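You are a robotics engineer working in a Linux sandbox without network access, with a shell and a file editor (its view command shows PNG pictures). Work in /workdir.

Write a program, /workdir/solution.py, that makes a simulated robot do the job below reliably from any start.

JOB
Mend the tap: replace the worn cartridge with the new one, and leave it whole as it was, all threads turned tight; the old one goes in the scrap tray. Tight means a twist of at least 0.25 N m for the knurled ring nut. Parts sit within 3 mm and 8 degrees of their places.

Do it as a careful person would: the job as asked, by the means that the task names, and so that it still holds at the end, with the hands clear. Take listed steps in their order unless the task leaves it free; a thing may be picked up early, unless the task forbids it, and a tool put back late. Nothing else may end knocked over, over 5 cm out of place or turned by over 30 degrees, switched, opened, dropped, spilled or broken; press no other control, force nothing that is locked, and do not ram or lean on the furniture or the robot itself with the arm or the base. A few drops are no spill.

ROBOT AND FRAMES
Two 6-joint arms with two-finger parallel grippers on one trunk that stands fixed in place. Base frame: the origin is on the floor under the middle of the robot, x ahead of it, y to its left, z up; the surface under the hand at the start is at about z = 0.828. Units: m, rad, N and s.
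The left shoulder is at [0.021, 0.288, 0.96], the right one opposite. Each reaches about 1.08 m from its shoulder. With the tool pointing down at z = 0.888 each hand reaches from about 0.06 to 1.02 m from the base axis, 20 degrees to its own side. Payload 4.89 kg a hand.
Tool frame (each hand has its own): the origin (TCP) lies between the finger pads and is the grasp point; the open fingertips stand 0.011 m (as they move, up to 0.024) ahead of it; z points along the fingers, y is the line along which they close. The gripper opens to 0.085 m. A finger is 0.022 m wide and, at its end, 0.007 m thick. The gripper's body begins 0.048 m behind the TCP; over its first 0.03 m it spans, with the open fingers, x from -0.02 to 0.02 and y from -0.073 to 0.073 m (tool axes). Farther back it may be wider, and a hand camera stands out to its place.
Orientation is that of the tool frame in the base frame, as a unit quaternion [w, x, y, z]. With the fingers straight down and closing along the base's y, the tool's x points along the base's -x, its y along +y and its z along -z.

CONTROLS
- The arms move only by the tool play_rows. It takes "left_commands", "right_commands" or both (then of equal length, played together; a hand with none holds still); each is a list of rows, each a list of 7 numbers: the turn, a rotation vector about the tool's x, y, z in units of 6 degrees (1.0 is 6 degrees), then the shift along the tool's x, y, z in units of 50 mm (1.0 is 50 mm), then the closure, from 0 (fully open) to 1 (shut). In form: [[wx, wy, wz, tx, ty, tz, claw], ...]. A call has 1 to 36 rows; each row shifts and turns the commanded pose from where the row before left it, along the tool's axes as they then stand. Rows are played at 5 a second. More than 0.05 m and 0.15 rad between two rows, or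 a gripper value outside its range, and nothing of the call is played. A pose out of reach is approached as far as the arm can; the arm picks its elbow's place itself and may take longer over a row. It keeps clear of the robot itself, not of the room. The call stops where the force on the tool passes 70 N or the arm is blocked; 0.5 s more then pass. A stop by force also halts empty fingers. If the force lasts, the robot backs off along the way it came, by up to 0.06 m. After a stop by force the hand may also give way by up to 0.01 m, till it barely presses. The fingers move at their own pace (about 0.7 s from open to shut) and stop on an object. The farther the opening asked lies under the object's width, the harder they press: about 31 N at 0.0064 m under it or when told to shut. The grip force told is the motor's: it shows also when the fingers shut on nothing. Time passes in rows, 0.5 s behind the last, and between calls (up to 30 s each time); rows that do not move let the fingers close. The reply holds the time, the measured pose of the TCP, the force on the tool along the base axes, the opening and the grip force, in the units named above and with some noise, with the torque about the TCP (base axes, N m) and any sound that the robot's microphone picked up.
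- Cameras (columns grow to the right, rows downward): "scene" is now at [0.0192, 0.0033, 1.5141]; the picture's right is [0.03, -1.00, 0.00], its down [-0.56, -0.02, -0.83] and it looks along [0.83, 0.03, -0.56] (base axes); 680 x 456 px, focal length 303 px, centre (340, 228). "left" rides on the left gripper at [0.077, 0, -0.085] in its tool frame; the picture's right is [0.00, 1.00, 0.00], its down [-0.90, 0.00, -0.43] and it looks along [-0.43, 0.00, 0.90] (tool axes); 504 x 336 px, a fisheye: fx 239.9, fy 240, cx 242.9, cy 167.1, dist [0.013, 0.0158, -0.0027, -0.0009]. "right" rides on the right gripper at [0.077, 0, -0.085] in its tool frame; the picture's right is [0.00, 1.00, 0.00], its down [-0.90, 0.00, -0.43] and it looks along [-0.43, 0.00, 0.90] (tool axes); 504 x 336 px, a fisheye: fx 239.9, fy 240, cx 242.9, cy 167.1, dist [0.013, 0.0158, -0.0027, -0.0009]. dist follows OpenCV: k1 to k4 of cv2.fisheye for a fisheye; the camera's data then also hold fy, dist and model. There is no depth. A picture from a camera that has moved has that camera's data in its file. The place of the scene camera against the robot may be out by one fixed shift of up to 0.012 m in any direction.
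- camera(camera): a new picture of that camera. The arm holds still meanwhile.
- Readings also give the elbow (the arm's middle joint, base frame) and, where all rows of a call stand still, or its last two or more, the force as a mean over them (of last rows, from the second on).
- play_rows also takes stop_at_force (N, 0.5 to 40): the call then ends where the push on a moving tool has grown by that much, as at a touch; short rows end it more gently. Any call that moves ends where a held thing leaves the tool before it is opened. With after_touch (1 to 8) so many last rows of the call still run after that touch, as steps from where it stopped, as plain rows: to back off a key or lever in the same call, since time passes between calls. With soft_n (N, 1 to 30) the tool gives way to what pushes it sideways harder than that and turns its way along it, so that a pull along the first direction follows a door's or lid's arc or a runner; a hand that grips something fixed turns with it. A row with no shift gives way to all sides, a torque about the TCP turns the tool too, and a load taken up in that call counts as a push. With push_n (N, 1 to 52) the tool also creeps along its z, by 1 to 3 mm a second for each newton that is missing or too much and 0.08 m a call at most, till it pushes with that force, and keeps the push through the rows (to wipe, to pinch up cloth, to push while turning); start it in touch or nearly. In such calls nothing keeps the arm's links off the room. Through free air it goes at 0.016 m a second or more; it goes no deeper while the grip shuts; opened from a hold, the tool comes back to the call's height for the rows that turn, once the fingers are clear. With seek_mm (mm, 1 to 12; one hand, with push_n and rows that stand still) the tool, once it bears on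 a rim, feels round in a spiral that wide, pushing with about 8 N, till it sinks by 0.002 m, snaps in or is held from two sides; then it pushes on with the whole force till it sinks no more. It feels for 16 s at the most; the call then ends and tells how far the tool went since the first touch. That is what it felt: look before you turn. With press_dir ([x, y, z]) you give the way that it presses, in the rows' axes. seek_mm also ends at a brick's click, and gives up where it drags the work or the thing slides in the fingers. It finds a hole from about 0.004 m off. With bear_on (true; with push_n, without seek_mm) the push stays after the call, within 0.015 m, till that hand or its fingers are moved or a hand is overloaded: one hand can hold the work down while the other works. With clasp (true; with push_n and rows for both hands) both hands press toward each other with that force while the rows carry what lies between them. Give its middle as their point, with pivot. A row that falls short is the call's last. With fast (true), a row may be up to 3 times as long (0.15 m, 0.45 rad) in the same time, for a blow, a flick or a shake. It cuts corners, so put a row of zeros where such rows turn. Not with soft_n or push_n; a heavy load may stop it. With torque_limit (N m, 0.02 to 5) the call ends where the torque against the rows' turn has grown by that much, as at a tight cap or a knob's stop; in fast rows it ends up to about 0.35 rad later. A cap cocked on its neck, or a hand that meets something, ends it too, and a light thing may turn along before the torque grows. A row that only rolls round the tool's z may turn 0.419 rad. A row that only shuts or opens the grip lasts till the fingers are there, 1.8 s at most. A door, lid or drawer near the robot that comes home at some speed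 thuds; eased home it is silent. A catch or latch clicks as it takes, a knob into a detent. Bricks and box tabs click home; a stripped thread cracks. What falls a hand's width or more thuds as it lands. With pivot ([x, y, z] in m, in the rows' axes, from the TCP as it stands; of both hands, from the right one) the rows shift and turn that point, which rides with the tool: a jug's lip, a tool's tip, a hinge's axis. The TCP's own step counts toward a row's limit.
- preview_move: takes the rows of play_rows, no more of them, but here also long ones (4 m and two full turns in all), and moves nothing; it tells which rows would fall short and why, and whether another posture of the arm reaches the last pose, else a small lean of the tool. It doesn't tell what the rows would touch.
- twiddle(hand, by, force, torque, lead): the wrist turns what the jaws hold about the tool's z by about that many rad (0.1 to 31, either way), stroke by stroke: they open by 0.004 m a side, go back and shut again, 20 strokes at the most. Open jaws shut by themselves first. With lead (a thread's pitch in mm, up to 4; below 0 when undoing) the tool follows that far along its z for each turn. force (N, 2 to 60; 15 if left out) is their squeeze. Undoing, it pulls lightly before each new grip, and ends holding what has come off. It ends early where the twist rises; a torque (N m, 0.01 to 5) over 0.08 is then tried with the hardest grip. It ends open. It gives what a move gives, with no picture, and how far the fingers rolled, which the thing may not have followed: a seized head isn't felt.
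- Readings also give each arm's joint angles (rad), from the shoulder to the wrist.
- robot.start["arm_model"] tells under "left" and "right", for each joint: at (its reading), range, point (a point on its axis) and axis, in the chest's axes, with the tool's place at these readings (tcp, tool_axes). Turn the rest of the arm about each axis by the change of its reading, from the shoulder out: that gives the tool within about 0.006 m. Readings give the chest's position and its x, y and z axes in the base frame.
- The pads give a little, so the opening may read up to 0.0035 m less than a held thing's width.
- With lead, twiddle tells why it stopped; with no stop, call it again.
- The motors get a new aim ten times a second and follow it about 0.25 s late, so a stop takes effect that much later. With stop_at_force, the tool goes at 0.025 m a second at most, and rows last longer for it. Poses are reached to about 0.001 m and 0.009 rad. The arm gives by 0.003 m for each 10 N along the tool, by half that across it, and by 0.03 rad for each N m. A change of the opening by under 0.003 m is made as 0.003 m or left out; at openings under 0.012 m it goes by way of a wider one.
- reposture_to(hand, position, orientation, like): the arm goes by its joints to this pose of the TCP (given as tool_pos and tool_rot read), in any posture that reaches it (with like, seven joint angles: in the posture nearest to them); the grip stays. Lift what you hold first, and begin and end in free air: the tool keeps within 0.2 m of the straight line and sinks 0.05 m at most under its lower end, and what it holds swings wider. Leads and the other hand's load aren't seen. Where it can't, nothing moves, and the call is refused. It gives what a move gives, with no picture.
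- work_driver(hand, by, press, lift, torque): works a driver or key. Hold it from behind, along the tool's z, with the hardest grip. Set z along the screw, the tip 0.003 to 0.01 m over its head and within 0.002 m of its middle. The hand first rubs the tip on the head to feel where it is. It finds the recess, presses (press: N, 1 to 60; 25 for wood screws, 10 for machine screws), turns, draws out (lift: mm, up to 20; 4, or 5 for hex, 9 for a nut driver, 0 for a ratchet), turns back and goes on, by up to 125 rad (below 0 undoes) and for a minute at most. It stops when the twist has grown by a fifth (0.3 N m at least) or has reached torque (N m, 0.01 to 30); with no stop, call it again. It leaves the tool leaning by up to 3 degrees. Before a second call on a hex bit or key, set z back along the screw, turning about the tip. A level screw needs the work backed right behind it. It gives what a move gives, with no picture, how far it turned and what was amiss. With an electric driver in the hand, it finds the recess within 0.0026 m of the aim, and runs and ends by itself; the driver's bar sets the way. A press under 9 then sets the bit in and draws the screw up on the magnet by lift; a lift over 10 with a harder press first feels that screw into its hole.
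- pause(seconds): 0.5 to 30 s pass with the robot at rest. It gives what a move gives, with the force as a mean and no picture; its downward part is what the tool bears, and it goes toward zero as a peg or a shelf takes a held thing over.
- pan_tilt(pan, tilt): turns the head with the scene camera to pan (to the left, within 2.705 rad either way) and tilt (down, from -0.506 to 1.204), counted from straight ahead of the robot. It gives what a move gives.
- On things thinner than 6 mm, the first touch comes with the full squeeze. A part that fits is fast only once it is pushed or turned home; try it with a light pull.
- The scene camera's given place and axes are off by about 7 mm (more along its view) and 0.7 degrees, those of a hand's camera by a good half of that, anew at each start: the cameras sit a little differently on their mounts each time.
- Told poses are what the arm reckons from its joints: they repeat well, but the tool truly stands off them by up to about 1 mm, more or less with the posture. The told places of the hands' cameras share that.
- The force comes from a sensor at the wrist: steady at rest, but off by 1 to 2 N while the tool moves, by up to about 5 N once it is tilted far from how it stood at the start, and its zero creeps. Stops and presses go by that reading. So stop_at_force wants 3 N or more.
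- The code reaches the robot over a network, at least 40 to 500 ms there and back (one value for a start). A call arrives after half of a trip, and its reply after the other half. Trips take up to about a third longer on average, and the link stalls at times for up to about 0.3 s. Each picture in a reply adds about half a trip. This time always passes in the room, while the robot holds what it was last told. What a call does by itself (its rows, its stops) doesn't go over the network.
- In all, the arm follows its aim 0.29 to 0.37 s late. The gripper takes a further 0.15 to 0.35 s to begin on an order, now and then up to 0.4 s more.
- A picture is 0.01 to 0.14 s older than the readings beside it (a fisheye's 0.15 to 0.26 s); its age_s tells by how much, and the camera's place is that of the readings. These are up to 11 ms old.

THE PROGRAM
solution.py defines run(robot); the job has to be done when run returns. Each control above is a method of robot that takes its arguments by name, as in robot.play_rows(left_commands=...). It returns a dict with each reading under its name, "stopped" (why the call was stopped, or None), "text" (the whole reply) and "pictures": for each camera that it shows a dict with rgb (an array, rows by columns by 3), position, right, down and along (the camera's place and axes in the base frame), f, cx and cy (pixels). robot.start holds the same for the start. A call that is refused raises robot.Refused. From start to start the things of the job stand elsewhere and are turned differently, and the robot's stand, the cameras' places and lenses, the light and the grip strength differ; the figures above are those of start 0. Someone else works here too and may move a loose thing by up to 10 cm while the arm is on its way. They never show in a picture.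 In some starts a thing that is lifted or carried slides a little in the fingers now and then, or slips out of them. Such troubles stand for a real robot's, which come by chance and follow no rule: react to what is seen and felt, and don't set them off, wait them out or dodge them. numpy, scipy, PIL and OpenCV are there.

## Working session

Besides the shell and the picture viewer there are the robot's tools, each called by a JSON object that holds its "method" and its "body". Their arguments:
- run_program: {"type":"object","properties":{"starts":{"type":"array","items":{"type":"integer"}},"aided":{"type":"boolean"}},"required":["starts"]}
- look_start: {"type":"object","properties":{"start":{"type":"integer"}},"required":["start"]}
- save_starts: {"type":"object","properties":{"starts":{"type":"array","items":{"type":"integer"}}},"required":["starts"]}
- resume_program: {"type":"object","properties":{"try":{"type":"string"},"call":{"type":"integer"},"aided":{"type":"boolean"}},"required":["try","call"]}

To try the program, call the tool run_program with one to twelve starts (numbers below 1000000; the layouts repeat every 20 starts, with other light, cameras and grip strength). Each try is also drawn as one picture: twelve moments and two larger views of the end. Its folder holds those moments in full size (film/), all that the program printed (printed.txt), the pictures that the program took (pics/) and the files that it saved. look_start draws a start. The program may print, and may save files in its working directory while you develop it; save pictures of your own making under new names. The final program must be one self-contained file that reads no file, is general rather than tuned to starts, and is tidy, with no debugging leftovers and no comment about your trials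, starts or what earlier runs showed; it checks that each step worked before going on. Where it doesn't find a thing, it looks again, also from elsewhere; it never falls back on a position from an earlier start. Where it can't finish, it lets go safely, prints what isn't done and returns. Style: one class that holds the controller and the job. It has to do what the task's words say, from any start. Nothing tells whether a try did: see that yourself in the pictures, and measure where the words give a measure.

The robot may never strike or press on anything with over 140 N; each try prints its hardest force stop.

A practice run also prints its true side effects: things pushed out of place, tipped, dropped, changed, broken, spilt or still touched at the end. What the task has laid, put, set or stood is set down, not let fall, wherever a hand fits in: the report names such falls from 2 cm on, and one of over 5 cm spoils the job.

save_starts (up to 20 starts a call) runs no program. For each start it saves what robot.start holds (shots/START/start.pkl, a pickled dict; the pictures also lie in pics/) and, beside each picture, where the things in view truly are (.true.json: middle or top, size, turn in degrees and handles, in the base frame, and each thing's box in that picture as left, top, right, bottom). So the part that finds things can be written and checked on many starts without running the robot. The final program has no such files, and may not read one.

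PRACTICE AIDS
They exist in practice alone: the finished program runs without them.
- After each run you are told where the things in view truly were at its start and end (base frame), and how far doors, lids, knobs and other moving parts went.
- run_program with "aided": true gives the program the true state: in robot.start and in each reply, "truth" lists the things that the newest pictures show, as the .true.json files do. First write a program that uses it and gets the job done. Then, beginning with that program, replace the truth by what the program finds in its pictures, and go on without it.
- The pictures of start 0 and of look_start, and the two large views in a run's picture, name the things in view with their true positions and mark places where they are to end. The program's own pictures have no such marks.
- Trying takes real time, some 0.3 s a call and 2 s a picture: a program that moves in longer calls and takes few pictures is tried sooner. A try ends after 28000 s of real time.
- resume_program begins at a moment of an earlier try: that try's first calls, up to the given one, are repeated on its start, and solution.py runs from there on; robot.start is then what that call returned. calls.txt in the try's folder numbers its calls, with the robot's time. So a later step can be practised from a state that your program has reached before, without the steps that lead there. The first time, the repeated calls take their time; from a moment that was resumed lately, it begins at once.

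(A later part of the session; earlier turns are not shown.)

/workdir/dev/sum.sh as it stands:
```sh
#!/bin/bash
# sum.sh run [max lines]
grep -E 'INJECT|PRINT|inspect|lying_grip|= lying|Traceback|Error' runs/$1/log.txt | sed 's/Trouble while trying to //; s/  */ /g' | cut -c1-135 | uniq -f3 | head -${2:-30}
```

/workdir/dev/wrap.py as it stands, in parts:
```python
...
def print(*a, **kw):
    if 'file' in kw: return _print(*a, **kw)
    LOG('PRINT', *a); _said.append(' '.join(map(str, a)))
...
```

```bash
cd /workdir; for s in 32 33 34 35 39; do echo == $s; dev/sum.sh 025_start$s 9; done; python - <<'E'
import json,numpy as np
for l in open('runs/025_start32/truth.jsonl'):
    r=json.loads(l)
    if 100<=r['n']<=140 and r['L']:
        print(r['n'],r['t'],r['L'],r['Lw'],r['things'].get('knurled ring nut'),r['things'].get('worn cartridge'),r['heard'] or '',(r['stopped'] or '')[30:70])
E
```

```text
== 32
143 t288 PRINT take off the ring nut: the nut slid in the fingers
155 t305 PRINT take off the ring nut: the nut did not touch down in its tray
234 t421 PRINT Not done: take off the ring nut; put the worn cartridge in the scrap tray; put in the new cartridge; screw the ring nut 
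== 33
168 t338 PRINT put the worn cartridge in the scrap tray: the worn cartridge slipped out of the fingers
184 t364 = inspect right worn cartridge at [ 559. -118.7 853. ] q0.34 err [-3.3 -0.8 -0.3] yaw -118.8 tilt 91.3/91 cpu9
204 t404 = inspect right worn cartridge at [ 576. -170.2 848. ] q0.46 err [-3.1 -0.2 -0.4] yaw -8.5 tilt 90.9/91 cpu11
204 t404 > lying_grip right worn cartridge
240 t475 = inspect right worn cartridge at [ 577.5 -285.4 847. ] q0.48 err [-2.1 0.4 -0.2] yaw -11.0 tilt 90.5/90 cpu11
384 t782 PRINT The tap is mended.
== 34
 65 t115 PRINT take off the lever: the lever does not come free
327 t637 PRINT The tap is mended.
== 35
216 t404 PRINT screw the ring nut tight: the fingers did not shut on the nut
234 t433 = inspect left nut at [524. 328. 847.] q0.73 err [-0.9 -1.8 -0.1] yaw -74.8 tilt 0.3/0 cpu9
352 t677 PRINT The tap is mended.
== 39
 62 t131 PRINT take off the lever: the lever does not come free
322 t730 PRINT The tap is mended.
100 169.5 [0.6665, 0.261, 0.9552] 0.0564 [0.642, 0.018, 0.961, -71.0, 0] [0.64, 0.018, 0.964, -71.0, 0]  
101 171.6 [0.667, 0.261, 0.8802] 0.0564 [0.642, 0.018, 0.961, -71.0, 0] [0.64, 0.018, 0.964, -71.0, 0]  
102 174.8 [0.6671, 0.2614, 0.8552] 0.0564 [0.642, 0.018, 0.961, -71.0, 0] [0.64, 0.018, 0.964, -71.0, 0]   the force on the tool changed by as muc
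103 176.1 [0.6669, 0.2613, 0.855] 0.0725 [0.642, 0.018, 0.961, -71.0, 0] [0.64, 0.018, 0.964, -71.0, 0]  
104 177.8 [0.667, 0.2614, 0.895] 0.0725 [0.642, 0.018, 0.961, -71.0, 0] [0.64, 0.018, 0.964, -71.0, 0]  
105 178.8 [0.6668, 0.2615, 0.9248] 0.0725 [0.642, 0.018, 0.961, -71.0, 0] [0.64, 0.018, 0.964, -71.0, 0]  
106 179.9 [0.6668, 0.2615, 0.9247] 0.0725 [0.642, 0.018, 0.961, -71.0, 0] [0.64, 0.018, 0.964, -71.0, 0]  
108 183.0 [0.6663, 0.2612, 0.9796] 0.0725 None None  
109 184.1 [0.6663, 0.2612, 0.9796] 0.0657 None None  
110 185.2 [0.6666, 0.2613, 1.0521] 0.0657 None None  
111 187.4 [0.6413, 0.018, 1.0517] 0.0657 None None  
112 188.5 [0.6412, 0.0183, 1.052] 0.0657 None None  
114 190.1 [0.6426, 0.0175, 1.0263] 0.0657 [0.642, 0.018, 0.961, -71.0, 0] [0.64, 0.018, 0.964, -71.0, 0]  
115 192.8 [0.6428, 0.0171, 0.9771] 0.0657 [0.642, 0.018, 0.961, -71.0, 0] [0.64, 0.018, 0.964, -71.0, 0]  
116 193.7 [0.6429, 0.0183, 0.9762] 0.0657 [0.642, 0.018, 0.961, -71.0, 0] [0.64, 0.018, 0.964, -71.0, 0]  
117 194.7 [0.6419, 0.0172, 0.9762] 0.0657 [0.642, 0.018, 0.961, -71.0, 0] [0.64, 0.018, 0.964, -71.0, 0]  
118 196.8 [0.642, 0.0181, 0.9768] 0.0493 [0.642, 0.018, 0.961, -71.0, 0] [0.64, 0.018, 0.964, -71.0, 0]  
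119 198.5 [0.6419, 0.0182, 0.9768] 0.0651 [0.642, 0.018, 0.961, -71.0, 0] [0.64, 0.018, 0.964, -71.0, 0]  
120 203.4 [0.6428, 0.0164, 0.9745] 0.0651 [0.642, 0.018, 0.961, -71.0, 0] [0.64, 0.018, 0.964, -71.0, 0]  
121 204.4 [0.6426, 0.0175, 0.9744] 0.0651 [0.642, 0.018, 0.961, -71.0, 0] [0.64, 0.018, 0.964, -71.0, 0]  
122 206.5 [0.6428, 0.0183, 0.9747] 0.0496 [0.642, 0.018, 0.961, -71.0, 0] [0.64, 0.018, 0.964, -71.0, 0]  
123 214.5 [0.6425, 0.0178, 0.976] 0.0496 [0.642, 0.018, 0.962, -135.0, 0] [0.64, 0.018, 0.964, -71.0, 0]  
124 215.8 [0.6424, 0.0167, 0.9759] 0.0657 [0.642, 0.018, 0.962, -135.0, 0] [0.64, 0.018, 0.964, -71.0, 0]  
125 223.7 [0.6425, 0.0175, 0.9762] 0.0657 [0.642, 0.018, 0.962, -135.0, 0] [0.64, 0.018, 0.964, -71.0, 0]  
126 225.6 [0.6426, 0.0182, 0.9765] 0.0496 [0.642, 0.018, 0.962, -135.0, 0] [0.64, 0.018, 0.964, -71.0, 0]  
127 233.7 [0.6422, 0.018, 0.9775] 0.0496 [0.642, 0.018, 0.963, 162.0, 0] [0.64, 0.018, 0.964, -71.0, 0]  
128 235.0 [0.6422, 0.0173, 0.9772] 0.0657 [0.642, 0.018, 0.963, 162.0, 0] [0.64, 0.018, 0.964, -71.0, 0]  
129 242.9 [0.6423, 0.017, 0.9771] 0.0657 [0.642, 0.018, 0.963, 162.0, 0] [0.64, 0.018, 0.964, -71.0, 0]  
130 244.8 [0.6423, 0.0182, 0.9776] 0.0493 [0.642, 0.018, 0.963, 162.0, 0] [0.64, 0.018, 0.964, -71.0, 0]  
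131 252.8 [0.6422, 0.018, 0.9786] 0.0487 [0.642, 0.018, 0.965, 100.0, 0] [0.64, 0.018, 0.964, -71.0, 0]  
132 254.5 [0.6422, 0.018, 0.9786] 0.0651 [0.642, 0.018, 0.965, 100.0, 0] [0.64, 0.018, 0.964, -71.0, 0]  
133 262.5 [0.6431, 0.0158, 0.9783] 0.0651 [0.642, 0.018, 0.965, 100.0, 0] [0.64, 0.018, 0.964, -71.0, 0]  
134 263.4 [0.6422, 0.0181, 0.9783] 0.0651 [0.642, 0.018, 0.965, 100.0, 0] [0.64, 0.018, 0.964, -71.0, 0]  
135 265.5 [0.6423, 0.0183, 0.9786] 0.0487 [0.642, 0.018, 0.965, 99.0, 0] [0.64, 0.018, 0.964, -71.0, 0]  
136 273.5 [0.6425, 0.0177, 0.9798] 0.0487 [0.642, 0.018, 0.966, 36.0, 0] [0.64, 0.018, 0.964, -71.0, 0]  
137 275.2 [0.6425, 0.0177, 0.9798] 0.0651 [0.642, 0.018, 0.965, 36.0, 0] [0.64, 0.018, 0.964, -71.0, 0]  
138 279.6 [0.6431, 0.0167, 0.9798] 0.0651 [0.642, 0.018, 0.965, 36.0, 0] [0.64, 0.018, 0.964, -71.0, 0]  
139 280.5 [0.642, 0.0174, 0.9795] 0.0651 [0.642, 0.018, 0.965, 36.0, 0] [0.64, 0.018, 0.964, -71.0, 0]  
140 282.4 [0.6422, 0.0177, 0.9797] 0.0496 [0.642, 0.018, 0.966, 35.0, 0] [0.64, 0.018, 0.964, -71.0, 0]  
```

```bash
cd /workdir; ls; ls runs | tail -30; wc -l src/*; cat src/50_job.py
```

```text
__pycache__
dev
mk.sh
pics
runs
shots
solution.py
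src
start0
view
019_start5
020_start11
021_start20
021_start21
021_start22
021_start23
021_start24
021_start25
021_start26
021_start27
021_start28
021_start29
021_start30
021_start31
022_start10
022_start4
023_start1
023_start10
023_start4
024_start3
024_start7
024_start8
025_start32
025_start33
025_start34
025_start35
025_start36
025_start37
025_start38
025_start39
  105 src/10_geometry.py
  132 src/20_shapes.py
  261 src/30_vision.py
   41 src/40_arm.py
  860 src/50_job.py
 1399 total

# ---------------------------------------------------------------------------------------------- the job

BENCH = 0.828
TRAVEL = BENCH + 0.224      # a TCP height at which the hand and its load pass over the tap
OVERVIEW = BENCH + 0.31
WORKPLACE = pose((0.62, 0, BENCH))
FULL_OPENING = 0.085
SPARE = 0.016               # how much wider than a part the fingers open round it
STANDOFF = 0.08             # how far the hands keep back before and after one passes a part to the other
FLOORS = {"tap": 0.01, "parts tray": 0.004, "scrap tray": 0.004}
ANY_TURN = tuple(step * TURN / 12 for step in (0, 1, -1, 2, -2, 3, -3, 4, -4, 5, -5, 6))
SQUARE_TURNS = tuple(step * TURN / 4 for step in (0, 1, -1, 2))

# Ways to pinch a part that lies: a point, the opening there, and the closing direction unless it is round there.
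LEVER_PINCHES = [((0, 0, 0.007), 0.0415, (1, 0, 0)), ((-0.042, 0, 0.026), 0.0176, (0, 1, 0)),
                 ((-0.042, 0, 0.026), 0.006, (0, 0, 1)), ((-0.062, 0, 0.028), 0.006, (0, 0, 1))]
CARTRIDGE_PINCHES = [((0, 0, 0.02), 0.035, None), ((0, 0, 0.052), 0.0236, None), ((0, 0, 0.067), 0.009, None)]

# seat: the height of the part's foot over the tap's. rests: the most that it stays over its seat when put on right.
# width, grip: the opening that holds it upright, and the TCP's height over its foot then.
# keyed: the turns against it at which it can be gripped, where its yaw matters.
PARTS = {
    "lever": SimpleNamespace(seat=0.153, rests=0.007, width=0.0415, grip=0.025, keyed=(0, np.pi),
                             pinches=LEVER_PINCHES, tray="parts tray"),
    "dome": SimpleNamespace(seat=0.120, rests=0.008, width=0.056, grip=0.024, keyed=(),
                            pinches=[((0, 0, 0.011), 0.056, None)], tray="parts tray"),
    "nut": SimpleNamespace(seat=0.125, rests=0.0075, width=0.049, grip=0.0235, keyed=(),
                           pinches=[((0, 0, 0.005), 0.049, None)], tray="parts tray"),
    "new cartridge": SimpleNamespace(seat=0.100, rests=0.0025, width=0.012, grip=0.0775, keyed=SQUARE_TURNS,
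                                     pinches=CARTRIDGE_PINCHES, tray="parts tray"),
    "worn cartridge": SimpleNamespace(seat=0.100, rests=0.0025, width=0.023, grip=0.0655, keyed=(),
                                      pinches=CARTRIDGE_PINCHES, tray="scrap tray"),
}
THREAD_PITCH, THREAD_TURNS, STROKE = 0.0015, 3.1, 5.18
TIGHT = 0.42                # N m, with a margin over what the job asks for

# How far a fit may move a pose: shifts along and turns about x, y and z.
ON_BENCH = np.array([0.02, 0.02, 0, 0, 0, 0.2])
ROUGHLY = np.array([0.02, 0.02, 0.008, 0, 0, 0.2])
IN_FINGERS = np.array([0.00005, 0.0002, 0.001, 0.002, 0.002, 0.01])
MOUNT = np.array([0.004, 0.004, 0.004, 0.007, 0.007, 0.007])
SEEN, CLEAR = 0.3, 0.5      # the least match that counts as seeing a thing, and one that leaves no doubt


def require(plan, complaint):
    if plan is None:
        raise RuntimeError(complaint)
    return plan


class TapRepair:
    """Holds what is known about the hands and the things, and does the job. A failed check raises RuntimeError."""

    def __init__(self, robot):
        self.robot = robot
        self.readings = robot.start
        self.left, self.right = (
            SimpleNamespace(side=side, model=robot.start["arm_model"][side], opening=FULL_OPENING, mount=None,
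                            views=[], holds=None, grip=None, width=None, stance=None,
                            rest=tool_down((0.4, y, BENCH + 0.37)))
            for side, y in (("left", 0.42), ("right", -0.48)))
        self.places = {}                                            # poses of the things that stand by themselves
        self.stack = ["worn cartridge", "nut", "dome", "lever"]     # what is fitted to the tap
        self.strayed = set()                                        # parts that have to be looked for
        self.engaged = THREAD_TURNS * TURN                          # how far the nut is turned onto its thread
        self.sounds = []
        self.setbacks = 0

    def run(self):
        steps = [("find the tap and the trays", self.survey),
                 ("take off the lever", lambda: self.put_away(self.left, "lever")),
                 ("take off the dome", lambda: self.put_away(self.left, "dome")),
                 ("take off the ring nut", lambda: self.put_away(self.left, "nut")),
                 ("put the worn cartridge in the scrap tray", lambda: self.put_away(self.right, "worn cartridge")),
                 ("put in the new cartridge", self.put_in_cartridge),
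                 ("screw the ring nut tight", self.screw_on),
                 ("press on the dome", lambda: self.press_on("dome")),
                 ("press on the lever", lambda: self.press_on("lever")),
                 ("check the scrap tray", self.check_scrap)]
        while steps and self.attempt(*steps[0]):
            steps.pop(0)
        for hand in (self.left, self.right):
            self.withdraw(hand)
        print("Not done: " + "; ".join(text for text, _ in steps) if steps else "The tap is mended.")

    def attempt(self, text, step):
        """Do a step. Where one of its checks fails, free the hands and take it up again from how things then stand."""
        for self.setbacks in range(10):
            try:
                for hand in (self.left, self.right):
                    self.back_off(hand)
                    if hand.holds:
                        self.put_down(hand)
                step()
                return True
            except (RuntimeError, self.robot.Refused) as trouble:
                print(f"Trouble while trying to {text}: {trouble}")
        return False

    def withdraw(self, hand):
        """Take the hand clear of the work. What it still holds is first lowered onto what is under it."""
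        try:
            if hand.holds:
                for _ in range(5):
                    if self.touch(hand, 0.07, 6):
                        break
                self.release(hand)
            self.back_off(hand)
            self.go(hand, self.raised(hand, self.tool(hand), hand.rest[2, 3] - 0.1))
            self.go(hand, hand.rest)
        except (RuntimeError, self.robot.Refused) as trouble:
            print(f"Trouble while trying to clear the {hand.side} hand: {trouble}")

    # ------------------------------------------------------------------------------------------ moving

    def tool(self, hand):
        w, x, y, z = self.readings[hand.side + "_tool_rot"]
        return pose(self.readings[hand.side + "_tool_pos"], Rotation.from_quat([x, y, z, w]).as_rotvec())

    def width(self, hand):
        return self.readings[hand.side + "_gripper_width"]

    def twist(self, hand):
        return self.readings[hand.side + "_ft_torque"][2]

    def chest(self):
        return pose(self.readings["chest position"], rotation_vector(np.transpose(self.readings["chest axes"])))

    def joints(self, hand, target):
        """The joint angles that put the tool at the target, or None where the arm has no room for that."""
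        joints, error = arm_joints(hand.model, inverse(self.chest()) @ target, hand.model["at"])
        joints[6] = wrap(joints[6])
        low, high = np.transpose(hand.model["range"])
        margin = np.array([0.05, 0.05, 0, 0.15, 0.05, 0.05, 0.04])
        free = np.all((joints >= low + margin) & (joints <= high - margin)) and np.sin(joints[5]) > 0.2
        return joints if free and error < 1e-3 else None

    def within_reach(self, hand, target):
        """The target, drawn toward the shoulder and turned off the wrist's stop as far as need be."""
        inward = unit((carry(self.chest(), np.array(hand.model["point"][0])) - target[:3, 3]) * [1, 1, 0])
        for pull in np.linspace(0, 0.7, 15) ** 2:
            for turn in (0, 0.3):
                if self.joints(hand, spun(shifted(target, pull * inward), turn)) is not None:
                    return spun(shifted(target, pull * inward), turn)
        raise RuntimeError(f"the {hand.side} hand cannot get near its aim")

    def over(self, hand, where, height, yaw=0.0, pitch=0.0):
        return self.within_reach(hand, tool_down((*where[:2, 3], height), yaw, pitch))

    def raised(self, hand, target, height=TRAVEL):
        return self.within_reach(hand, shifted(target, max(height - target[2, 3], 0) * UP))

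    def wrist_middle(self, hand):
        """The tool yaw over the tap at which the wrist is in the middle of its range."""
        tool = self.over(hand, self.places["tap"], TRAVEL)
        return yaw_of(tool) - self.joints(hand, tool)[6] * np.sign(hand.model["axis"][6][2])

    def play(self, hand, rows, **options):
        """Play rows of (turn, shift) at the hand's opening. Returns why they were stopped, if they were."""
        claw = 1 - hand.opening / FULL_OPENING
        rows = [[*map(float, row / np.repeat([np.radians(6), 0.05], 3)), float(claw)] for row in rows]
        for done in range(0, len(rows), 36):
            self.readings = self.robot.play_rows(**{hand.side + "_commands": rows[done:done + 36]}, **options)
            self.sounds.append(str(self.readings.get("heard")))
            if hand.holds and self.width(hand) < max(hand.width - 0.005, 0.002):
                self.note_slip(hand)
            if self.readings["stopped"]:
                break
        return self.readings["stopped"]

    def note_slip(self, hand):
        """The fingers have closed further: the part is gone, or they have caught it higher up."""
        self.readings = self.robot.pause(seconds=2)
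        if self.width(hand) < 0.002:
            raise RuntimeError(f"the {self.let_go(hand)} slipped out of the fingers")
        hand.width = self.width(hand)
        hand.grip = inverse(self.tool(hand)) @ shifted(self.tool(hand) @ hand.grip, -0.015 * UP)
        raise RuntimeError(f"the {hand.holds} slid in the fingers")

    def wait(self, hand, rows=2, **options):
        return self.play(hand, np.zeros((rows, 6)), **options)

    def set_opening(self, hand, opening):
        hand.opening = min(opening, FULL_OPENING)
        self.wait(hand, 1)

    def move(self, hand, target, speed=0.2, **options):
        """Go straight to the target, turning the way that the wrist allows. Returns the reason of a stop."""
        start, chest = self.tool(hand), self.chest()
        now, _ = arm_joints(hand.model, inverse(chest) @ start, self.readings[hand.side + "_joint angles"])
        then = self.joints(hand, target)
        way, turn = target[:3, 3] - start[:3, 3], rotation_vector(inverse(start) @ target)
        short = np.linalg.norm(way) < 0.08 and np.linalg.norm(turn) < 0.04
        if then is None and not short:
            raise RuntimeError(f"the {hand.side} hand cannot reach its aim")

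        def turned(part):
            if short:
                return start @ pose(turn=part * turn)
            return chest @ arm_pose(hand.model, now + part * (then - now))[0]

        rate = 12 * max(angle_between(turned(part), turned(part + 1 / 12)) for part in np.arange(12) / 12)
        count = int(max(np.linalg.norm(way) / (speed / 5), rate / 0.145)) + 1
        rows, aim = [], start
        for part in np.arange(1, count + 1) / count:
            ahead = turned(part)
            ahead[:3, 3] = start[:3, 3] + part * way
            if np.linalg.norm(ahead[:3, 3] - aim[:3, 3]) < 0.12 * MM:   # the arm ignores shorter shifts
                ahead[:3, 3] = aim[:3, 3]
            step = inverse(aim) @ ahead
            rows.append(np.r_[rotation_vector(step), step[:3, 3]])
            aim = ahead
        return self.play(hand, rows, **options)

    def go(self, hand, target, within=0.004, **options):
        """Move to the target through free air, and see that the tool got there."""
        options.setdefault("speed", 0.1 if hand.holds else 0.2)
        for _ in range(3):
            stopped = self.move(hand, target, **options)
            off = max(np.linalg.norm(target[:3, 3] - self.tool(hand)[:3, 3]),
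                      0.08 * angle_between(target, self.tool(hand)))
            if off < within or (stopped and "stop_at_force" not in options):
                break
        if off > 0.005:
            raise RuntimeError(f"the {hand.side} hand fell short of its aim")

    def touch(self, hand, depth, force):
        """Lower the tool slowly by up to this depth. Tells whether it met this force on the way."""
        return bool(self.move(hand, shifted(self.tool(hand), -depth * UP), speed=0.012, stop_at_force=force))

    def travel(self, hand, target):
        """Go to the target over the top of everything, with the other hand out of the way."""
        other = self.right if hand is self.left else self.left
        if distance(self.tool(other), other.rest) > 0.02:
            self.withdraw(other)
        start = self.tool(hand)
        if distance(start, target) > 0.025 or angle_between(start, target) > 0.3:
            for waypoint in (start, target):
                if waypoint[2, 3] < TRAVEL - 0.004:
                    self.go(hand, self.raised(hand, waypoint))
        self.go(hand, target)

    def back_off(self, hand):
        """Free the hand of whatever it was doing: up from the work, with its load if that comes along."""
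        if not hand.holds and hand.opening == 0:
            self.set_opening(hand, self.width(hand) + SPARE)
        rise = min(TRAVEL - 0.01 - self.tool(hand)[2, 3], 0.055)
        if rise > 0.005 and self.move(hand, shifted(self.tool(hand), rise * UP), stop_at_force=18) and hand.holds:
            self.release(hand)
            self.back_off(hand)

    # ------------------------------------------------------------------------------------------ looking

    def bodies(self, name):
        if name != "tap":
            return [(SHAPES[name], np.eye(4))]
        return [(SHAPES["tap"], np.eye(4)), (SHAPES["socket"], pose(0.12 * UP)),
                *[(SHAPES[part], pose(PARTS[part].seat * UP)) for part in self.stack]]

    def tap_bodies(self):
        return placed(make_group(self.bodies("tap"), self.places["tap"], 0))

    def seat(self, name):
        return self.places["tap"] @ pose(PARTS[name].seat * UP)

    def place_of(self, name):
        risen = THREAD_PITCH * np.clip(THREAD_TURNS - self.engaged / TURN, 0, THREAD_TURNS) * (name == "nut")
        return shifted(self.seat(name), risen * UP) if name in self.stack else self.places[name]

    def standing(self, but):
        """The parts that are known to stand by themselves, but for one."""
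< truncated lines 320-611 >
...e right tool, or None.
        """
        part, plans = PARTS[name], []
        giver = cKDTree(np.vstack([hand_points(width), hand_points(width + SPARE)]))
        taker = np.vstack([hand_points(part.width), hand_points(part.width + SPARE)])
        place = pose(self.places["parts tray"][:3, 3] + [0, -0.08, 0.35])
        for turn in part.keyed or np.arctan2(grip[1, 1], grip[1, 0]) + np.array([0, np.pi]):
            within = tool_down((part.grip - 0.009) * UP, turn, -0.4) @ pose((0, 0, -0.012))    # leaning, to reach further
            room = giver.query(carry(grip @ within, taker), distance_upper_bound=0.012)[0].min()
            across = unit((grip @ within)[:3, 2] - UP)
            sideways = pose(turn=unit(np.cross(across, [0, 1, 0])) * np.arccos(across[1]))
            for yaw, roll in product((0, 0.4, -0.4, 0.8, -0.8), ANY_TURN) if room > 0.007 else ():
                left = spun(place, yaw) @ pose(turn=(0, roll, 0)) @ sideways
                right = left @ grip @ within
                if max(left[2, 2], right[2, 2]) < 0.1:
                    plans.append((left[2, 2] + right[2, 2] + 0.3 * abs(yaw) - 60 * min(room, 0.012), left, right, within))
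        for _, left, right, within in sorted(plans, key=first):
            if all(self.joints(hand, spun(tool @ pose((0, 0, -back), (0, 0, play)), play)) is not None
                   for back, play in product((STANDOFF, 0), (-0.06, 0.06))
                   for hand, tool in ((self.right, right), (self.left, left))):
                return left, inverse(within)
        return None

    def shut(self, hand, name, width):
        self.set_opening(hand, 0)
        if abs(self.width(hand) - width) > 0.005 or self.width(hand) < 0.002:
            raise RuntimeError(f"the fingers did not shut on the {name}")

    def close_on(self, hand, name, tool, width):
        """Lower the open fingers round the part and shut them on it."""
        self.go(hand, shifted(tool, min(self.tool(hand)[2, 3] - tool[2, 3] - 0.012, 0.05) * UP))
        self.go(hand, tool, 0.8 * MM, stop_at_force=8)
        self.shut(hand, name, width)

    def stand_up(self, name):
        """Pass the part that the left hand has picked up lying to the right, which sets it down upright."""
        giver, taker, back = self.left, self.right, pose((0, 0, -STANDOFF))
        self.look(giver)
        tool, grip = require(self.meeting(name, giver.grip, giver.width), f"the {name} cannot be passed on in this grip")
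        self.set_opening(taker, PARTS[name].width + SPARE)
        self.travel(giver, tool)
        self.look(giver)
        tool = self.tool(giver) @ giver.grip @ inverse(grip)
        try:
            self.go(taker, tool @ back)
            self.go(taker, tool, 1.2 * MM, stop_at_force=8)
            self.shut(taker, name, PARTS[name].width)
            taker.holds, taker.width, taker.grip, taker.stance = name, self.width(taker), grip, np.eye(4)
        finally:
            empty, full = (giver, taker) if taker.holds else (taker, giver)
            empty.holds = None
            self.set_opening(empty, max(empty.opening, self.width(empty) + SPARE * (empty.opening == 0)))
            for hand in (empty, full):
                self.move(hand, self.tool(hand) @ back, speed=0.05)
        self.put_down(taker)

    def hover_over(self, hand, tool):
        return self.raised(hand, tool, min(tool[2, 3] + 0.075, TRAVEL))

    def pick_up(self, hand, name):
        """Get a part into the hand, from the tap or wherever it is. One that is to be fitted is stood up first."""
        if name in self.strayed:
            self.find(hand, name)
        if tilt_of(self.place_of(name)) > 0.7:
            self.strayed.add(name)
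            tool, grip, width = self.lying_grip(hand, name)
            self.set_opening(hand, width + SPARE)
            self.travel(hand, self.hover_over(hand, tool))
            self.close_on(hand, name, tool, width)
            self.lift(hand, name, grip, self.places[name])
            if name == "worn cartridge":
                return
            self.stand_up(name)
        self.set_opening(hand, PARTS[name].width + SPARE)
        self.approach(hand, "tap" if name in self.stack else name,
                      lambda: self.hover_over(hand, self.upright_grip(hand, name)))
        tool = self.upright_grip(hand, name)
        if name not in self.stack:
            self.strayed.add(name)
        self.close_on(hand, name, tool, PARTS[name].width)
        if name == "nut" and name in self.stack:
            self.unscrew(hand)
        self.lift(hand, name, inverse(self.tool(hand)) @ self.place_of(name), np.eye(4))

    def lift(self, hand, name, grip, stance):
        """Lift the part that the fingers have shut on, at this pose in them. It is to be set down in this stance."""
        start, fitted = self.tool(hand), name in self.stack
        hand.holds, hand.width, hand.grip, hand.stance = name, self.width(hand), grip, stance
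        self.stack = [part for part in self.stack if part != name]
        self.strayed.add(name)
        if self.move(hand, shifted(start, 0.012 * UP), speed=0.015, stop_at_force=8 if name == "nut" else 20):
            self.release(hand)
            if fitted or distance(start, self.places["tap"]) < 0.01:
                self.note_fitted(name)
            raise RuntimeError(f"the {name} does not come free")
        self.go(hand, shifted(start, np.clip(TRAVEL - 0.012 - start[2, 3], 0.012, 0.06) * UP), speed=0.05)

    def let_go(self, hand):
        """Note that the hand holds its part no more, and where the part then was."""
        name, hand.holds = hand.holds, None
        self.places[name] = self.tool(hand) @ hand.grip
        return name

    def release(self, hand):
        self.let_go(hand)
        self.set_opening(hand, self.width(hand) + SPARE)

    def note_fitted(self, name):
        self.places.pop(name, None)
        self.strayed.discard(name)
        self.stack.append(name)

    def put_down(self, hand):
        """Set the held part down in its tray, and see that it stands there if it is meant to."""
        name = hand.holds

        def target():
            return require(self.berth(hand, name, hand.grip, hand.width, hand.stance), f"there is no room for the {name}")

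        def hover():
            tool = target()
            return self.over(hand, tool, BENCH + 0.19, yaw_of(tool))

        view = self.approach(hand, PARTS[name].tray, hover)
        for part in self.standing(name):
            if (PARTS[part].tray == PARTS[name].tray and in_sight(view, carry(self.places[part], HULLS[part])).all()
                    and match(view, [(SHAPES[part], self.places[part])], grid(0.003, 0.001)).max() < 0.7 * SEEN):
                self.measure(view, part)
        tool = target()
        self.travel(hand, self.raised(hand, tool, tool[2, 3] + 0.1))
        self.go(hand, shifted(tool, 0.025 * UP), speed=0.06)
        if not any(self.touch(hand, self.tool(hand)[2, 3] - tool[2, 3] + 0.018, 3.5)
                   and self.tool(hand)[2, 3] < tool[2, 3] + 0.014 for _ in range(3)):
            raise RuntimeError(f"the {name} did not touch down in its tray")
        self.release(hand)
        self.go(hand, self.tool(hand) @ pose((0, 0, -0.04)), speed=0.05)
        self.go(hand, shifted(self.tool(hand), 0.03 * UP))
        if tilt_of(hand.stance) == 0:
            self.places[name] = upright(self.floor_under(self.places[name])[1], yaw_of(self.places[name]))
            if not self.measure(self.look(hand), name):
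                raise RuntimeError(f"the {name} does not stand where it was set down")
            self.strayed.discard(name)
        elif name == "worn cartridge":
            self.find(hand, name)

    # ------------------------------------------------------------------------------------------ taking apart

    def in_tray(self, name):
        if name not in self.standing(None):
            return False
        middle = pose(middle_of(name, self.places[name]))
        return self.floor_under(middle, 0.012)[0] == PARTS[name].tray and middle[2, 3] < BENCH + 0.045

    def put_away(self, hand, name):
        """Set a part down in its tray, from the tap or from wherever it has got to."""
        if self.setbacks < 6 or not self.in_tray(name):
            self.pick_up(hand, name)
            self.put_down(hand)
        if not self.in_tray(name):
            raise RuntimeError(f"the {name} is not in its tray")

    def regrip_nut(self, hand, yaw):
        """Open the fingers, turn them to this yaw round the nut, and shut them on it again."""
        self.set_opening(hand, PARTS["nut"].width + SPARE)
        tool = tool_down(carry(self.place_of("nut"), (PARTS["nut"].grip - 0.0015) * UP), yaw)
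        self.go(hand, tool, 0.8 * MM)
        self.set_opening(hand, 0)
        if abs(self.width(hand) - PARTS["nut"].width) > 0.004:
            raise RuntimeError("the fingers did not shut on the nut")
        return tool

    def unscrew(self, hand):
        """Turn the nut back stroke by stroke, following its thread, until it is free."""
        middle = self.wrist_middle(hand)
        if self.engaged <= 0:   # a nut that has caught on the thread's start comes free once it is turned in a little
            self.move(hand, spun(self.regrip_nut(hand, middle), -1.5), torque_limit=0.3)
            self.engaged = 1.5
        while self.engaged > -0.15 * TURN:
            tool = self.regrip_nut(hand, middle - STROKE / 2)
            if self.move(hand, shifted(spun(tool, STROKE), THREAD_PITCH * STROKE / TURN * UP), torque_limit=0.7):
                raise RuntimeError("the nut binds")
            self.engaged -= STROKE
        self.regrip_nut(hand, middle)

    def check_scrap(self):
        """See that the worn cartridge is still in the scrap tray, and put it back if it is not."""
        hand, name = self.right, "worn cartridge"
        view = self.approach(hand, "scrap tray", lambda: self.over(hand, self.places["scrap tray"], BENCH + 0.17))
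        if name in self.strayed or not self.measure(view, name):
            self.strayed.add(name)
            self.find(hand, name)
        if not self.in_tray(name):
            self.put_away(hand, name)

    # ------------------------------------------------------------------------------------------ building up

    def gap(self, hand):
        """How far the held part is over its seat."""
        return (self.tool(hand) @ hand.grip)[2, 3] - self.seat(hand.holds)[2, 3]

    def offer(self, hand, name):
        """Fetch a part and lower it onto the tap until it rests on or just over its seat."""
        def target():
            turns = [0] if PARTS[name].keyed else ANY_TURN
            return require(self.choose(hand, [spun(self.seat(name), turn) @ inverse(hand.grip) for turn in turns], 0),
                           f"the {name} cannot be brought to its seat in this grip")

        def lower():
            if not self.touch(hand, max(self.gap(hand), 0) + 0.009, 6):
                raise RuntimeError(f"the {name} meets nothing at its seat")
            return self.gap(hand) < PARTS[name].rests

        self.pick_up(hand, name)
        self.approach(hand, "tap", lambda: self.raised(hand, target()))
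        entry = 0.04 if name == "new cartridge" else 0.178 - PARTS[name].seat
        self.go(hand, shifted(target(), entry * UP), 0.8 * MM)
        if lower() or lower():
            return
        self.look(hand)
        if lower():
            return
        self.wait(hand, 8, push_n=8, seek_mm=4)
        if lower():
            return
        for wiggle in (0.1, -0.2) if PARTS[name].keyed else ():
            self.move(hand, spun(self.tool(hand), wiggle), push_n=5, torque_limit=0.2)
            if lower():
                return
        raise RuntimeError(f"the {name} does not go onto its seat")

    def confirm(self, hand, name):
        """Lift the open hand, and see that the part sits at its seat."""
        self.back_off(hand)
        self.stack = [part for part in self.stack if part != name]
        view = self.look(hand)
        view.blockers.append((SHAPES[name], self.seat(name)))
        self.measure(view, "tap")
        view.blockers[-1:] = self.tap_bodies()
        shifts = np.outer(np.arange(-2, 12) * MM, UP)
        where = shifted(self.seat(name), shifts[match(view, [(SHAPES[name], self.seat(name))], shifts).argmax()])
        group = make_group(self.bodies(name), where, [0.0001, 0.0001, 0.004, 0, 0, 0.1])
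        fit([view], [group])
        self.places[name] = group.pose
        if match(view, placed(group))[0] < 0.7 * SEEN or group.pose[2, 3] > self.seat(name)[2, 3] + 0.003:
            self.strayed.add(name)
            raise RuntimeError(f"the {name} is not at its seat")
        self.note_fitted(name)

    def put_in_cartridge(self):
        self.offer(self.left, "new cartridge")
        self.release(self.left)
        self.confirm(self.left, "new cartridge")

    def press_on(self, name):
        """Put the dome or the lever on, and press on its top with the fingertips until it snaps home."""
        hand, opening = self.left, 0.55 * PARTS[name].width
        self.sounds.clear()
        self.offer(hand, name)
        self.release(hand)
        above = carry(self.seat(name), (HULLS[name][:, 2].max() + finger_reach(opening) + 0.014) * UP)
        self.go(hand, tool_down(above, yaw_of(self.tool(hand))), 1.2 * MM)
        self.set_opening(hand, opening)
        for force in (26, 40):
            self.touch(hand, 0.045, force)
            if any("snap" in sound for sound in self.sounds):
                return self.confirm(hand, name)
        raise RuntimeError(f"the {name} did not snap home")

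    def screw_on(self):
        """Put the nut on, run it down its thread, and turn it in small steps until it is tight."""
        hand = self.left
        self.offer(hand, "nut")
        self.release(hand)
        self.note_fitted("nut")
        middle, self.engaged = self.wrist_middle(hand), 0
        for _ in range(7):
            tool = self.regrip_nut(hand, middle + STROKE / 2)
            wrist = self.readings[hand.side + "_joint angles"][6]
            stopped = self.move(hand, spun(tool, -STROKE), push_n=3, torque_limit=0.15)
            self.engaged += abs(self.readings[hand.side + "_joint angles"][6] - wrist)
            if stopped and self.engaged > (THREAD_TURNS - 0.6) * TURN:
                break
        else:
            raise RuntimeError("the nut does not run down its thread")
        self.set_opening(hand, PARTS["nut"].width + SPARE)
        zero, twists = self.twist(hand), [0, 0]
        self.regrip_nut(hand, middle + STROKE / 2)
        while np.mean(twists[-3:]) < TIGHT:
            if len(twists) > 80:
                raise RuntimeError("the nut does not get tight")
            self.move(hand, spun(self.tool(hand), -0.035))
            twists.append(self.twist(hand) - zero)
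        self.confirm(hand, "nut")


def run(robot):
    TapRepair(robot).run()
```

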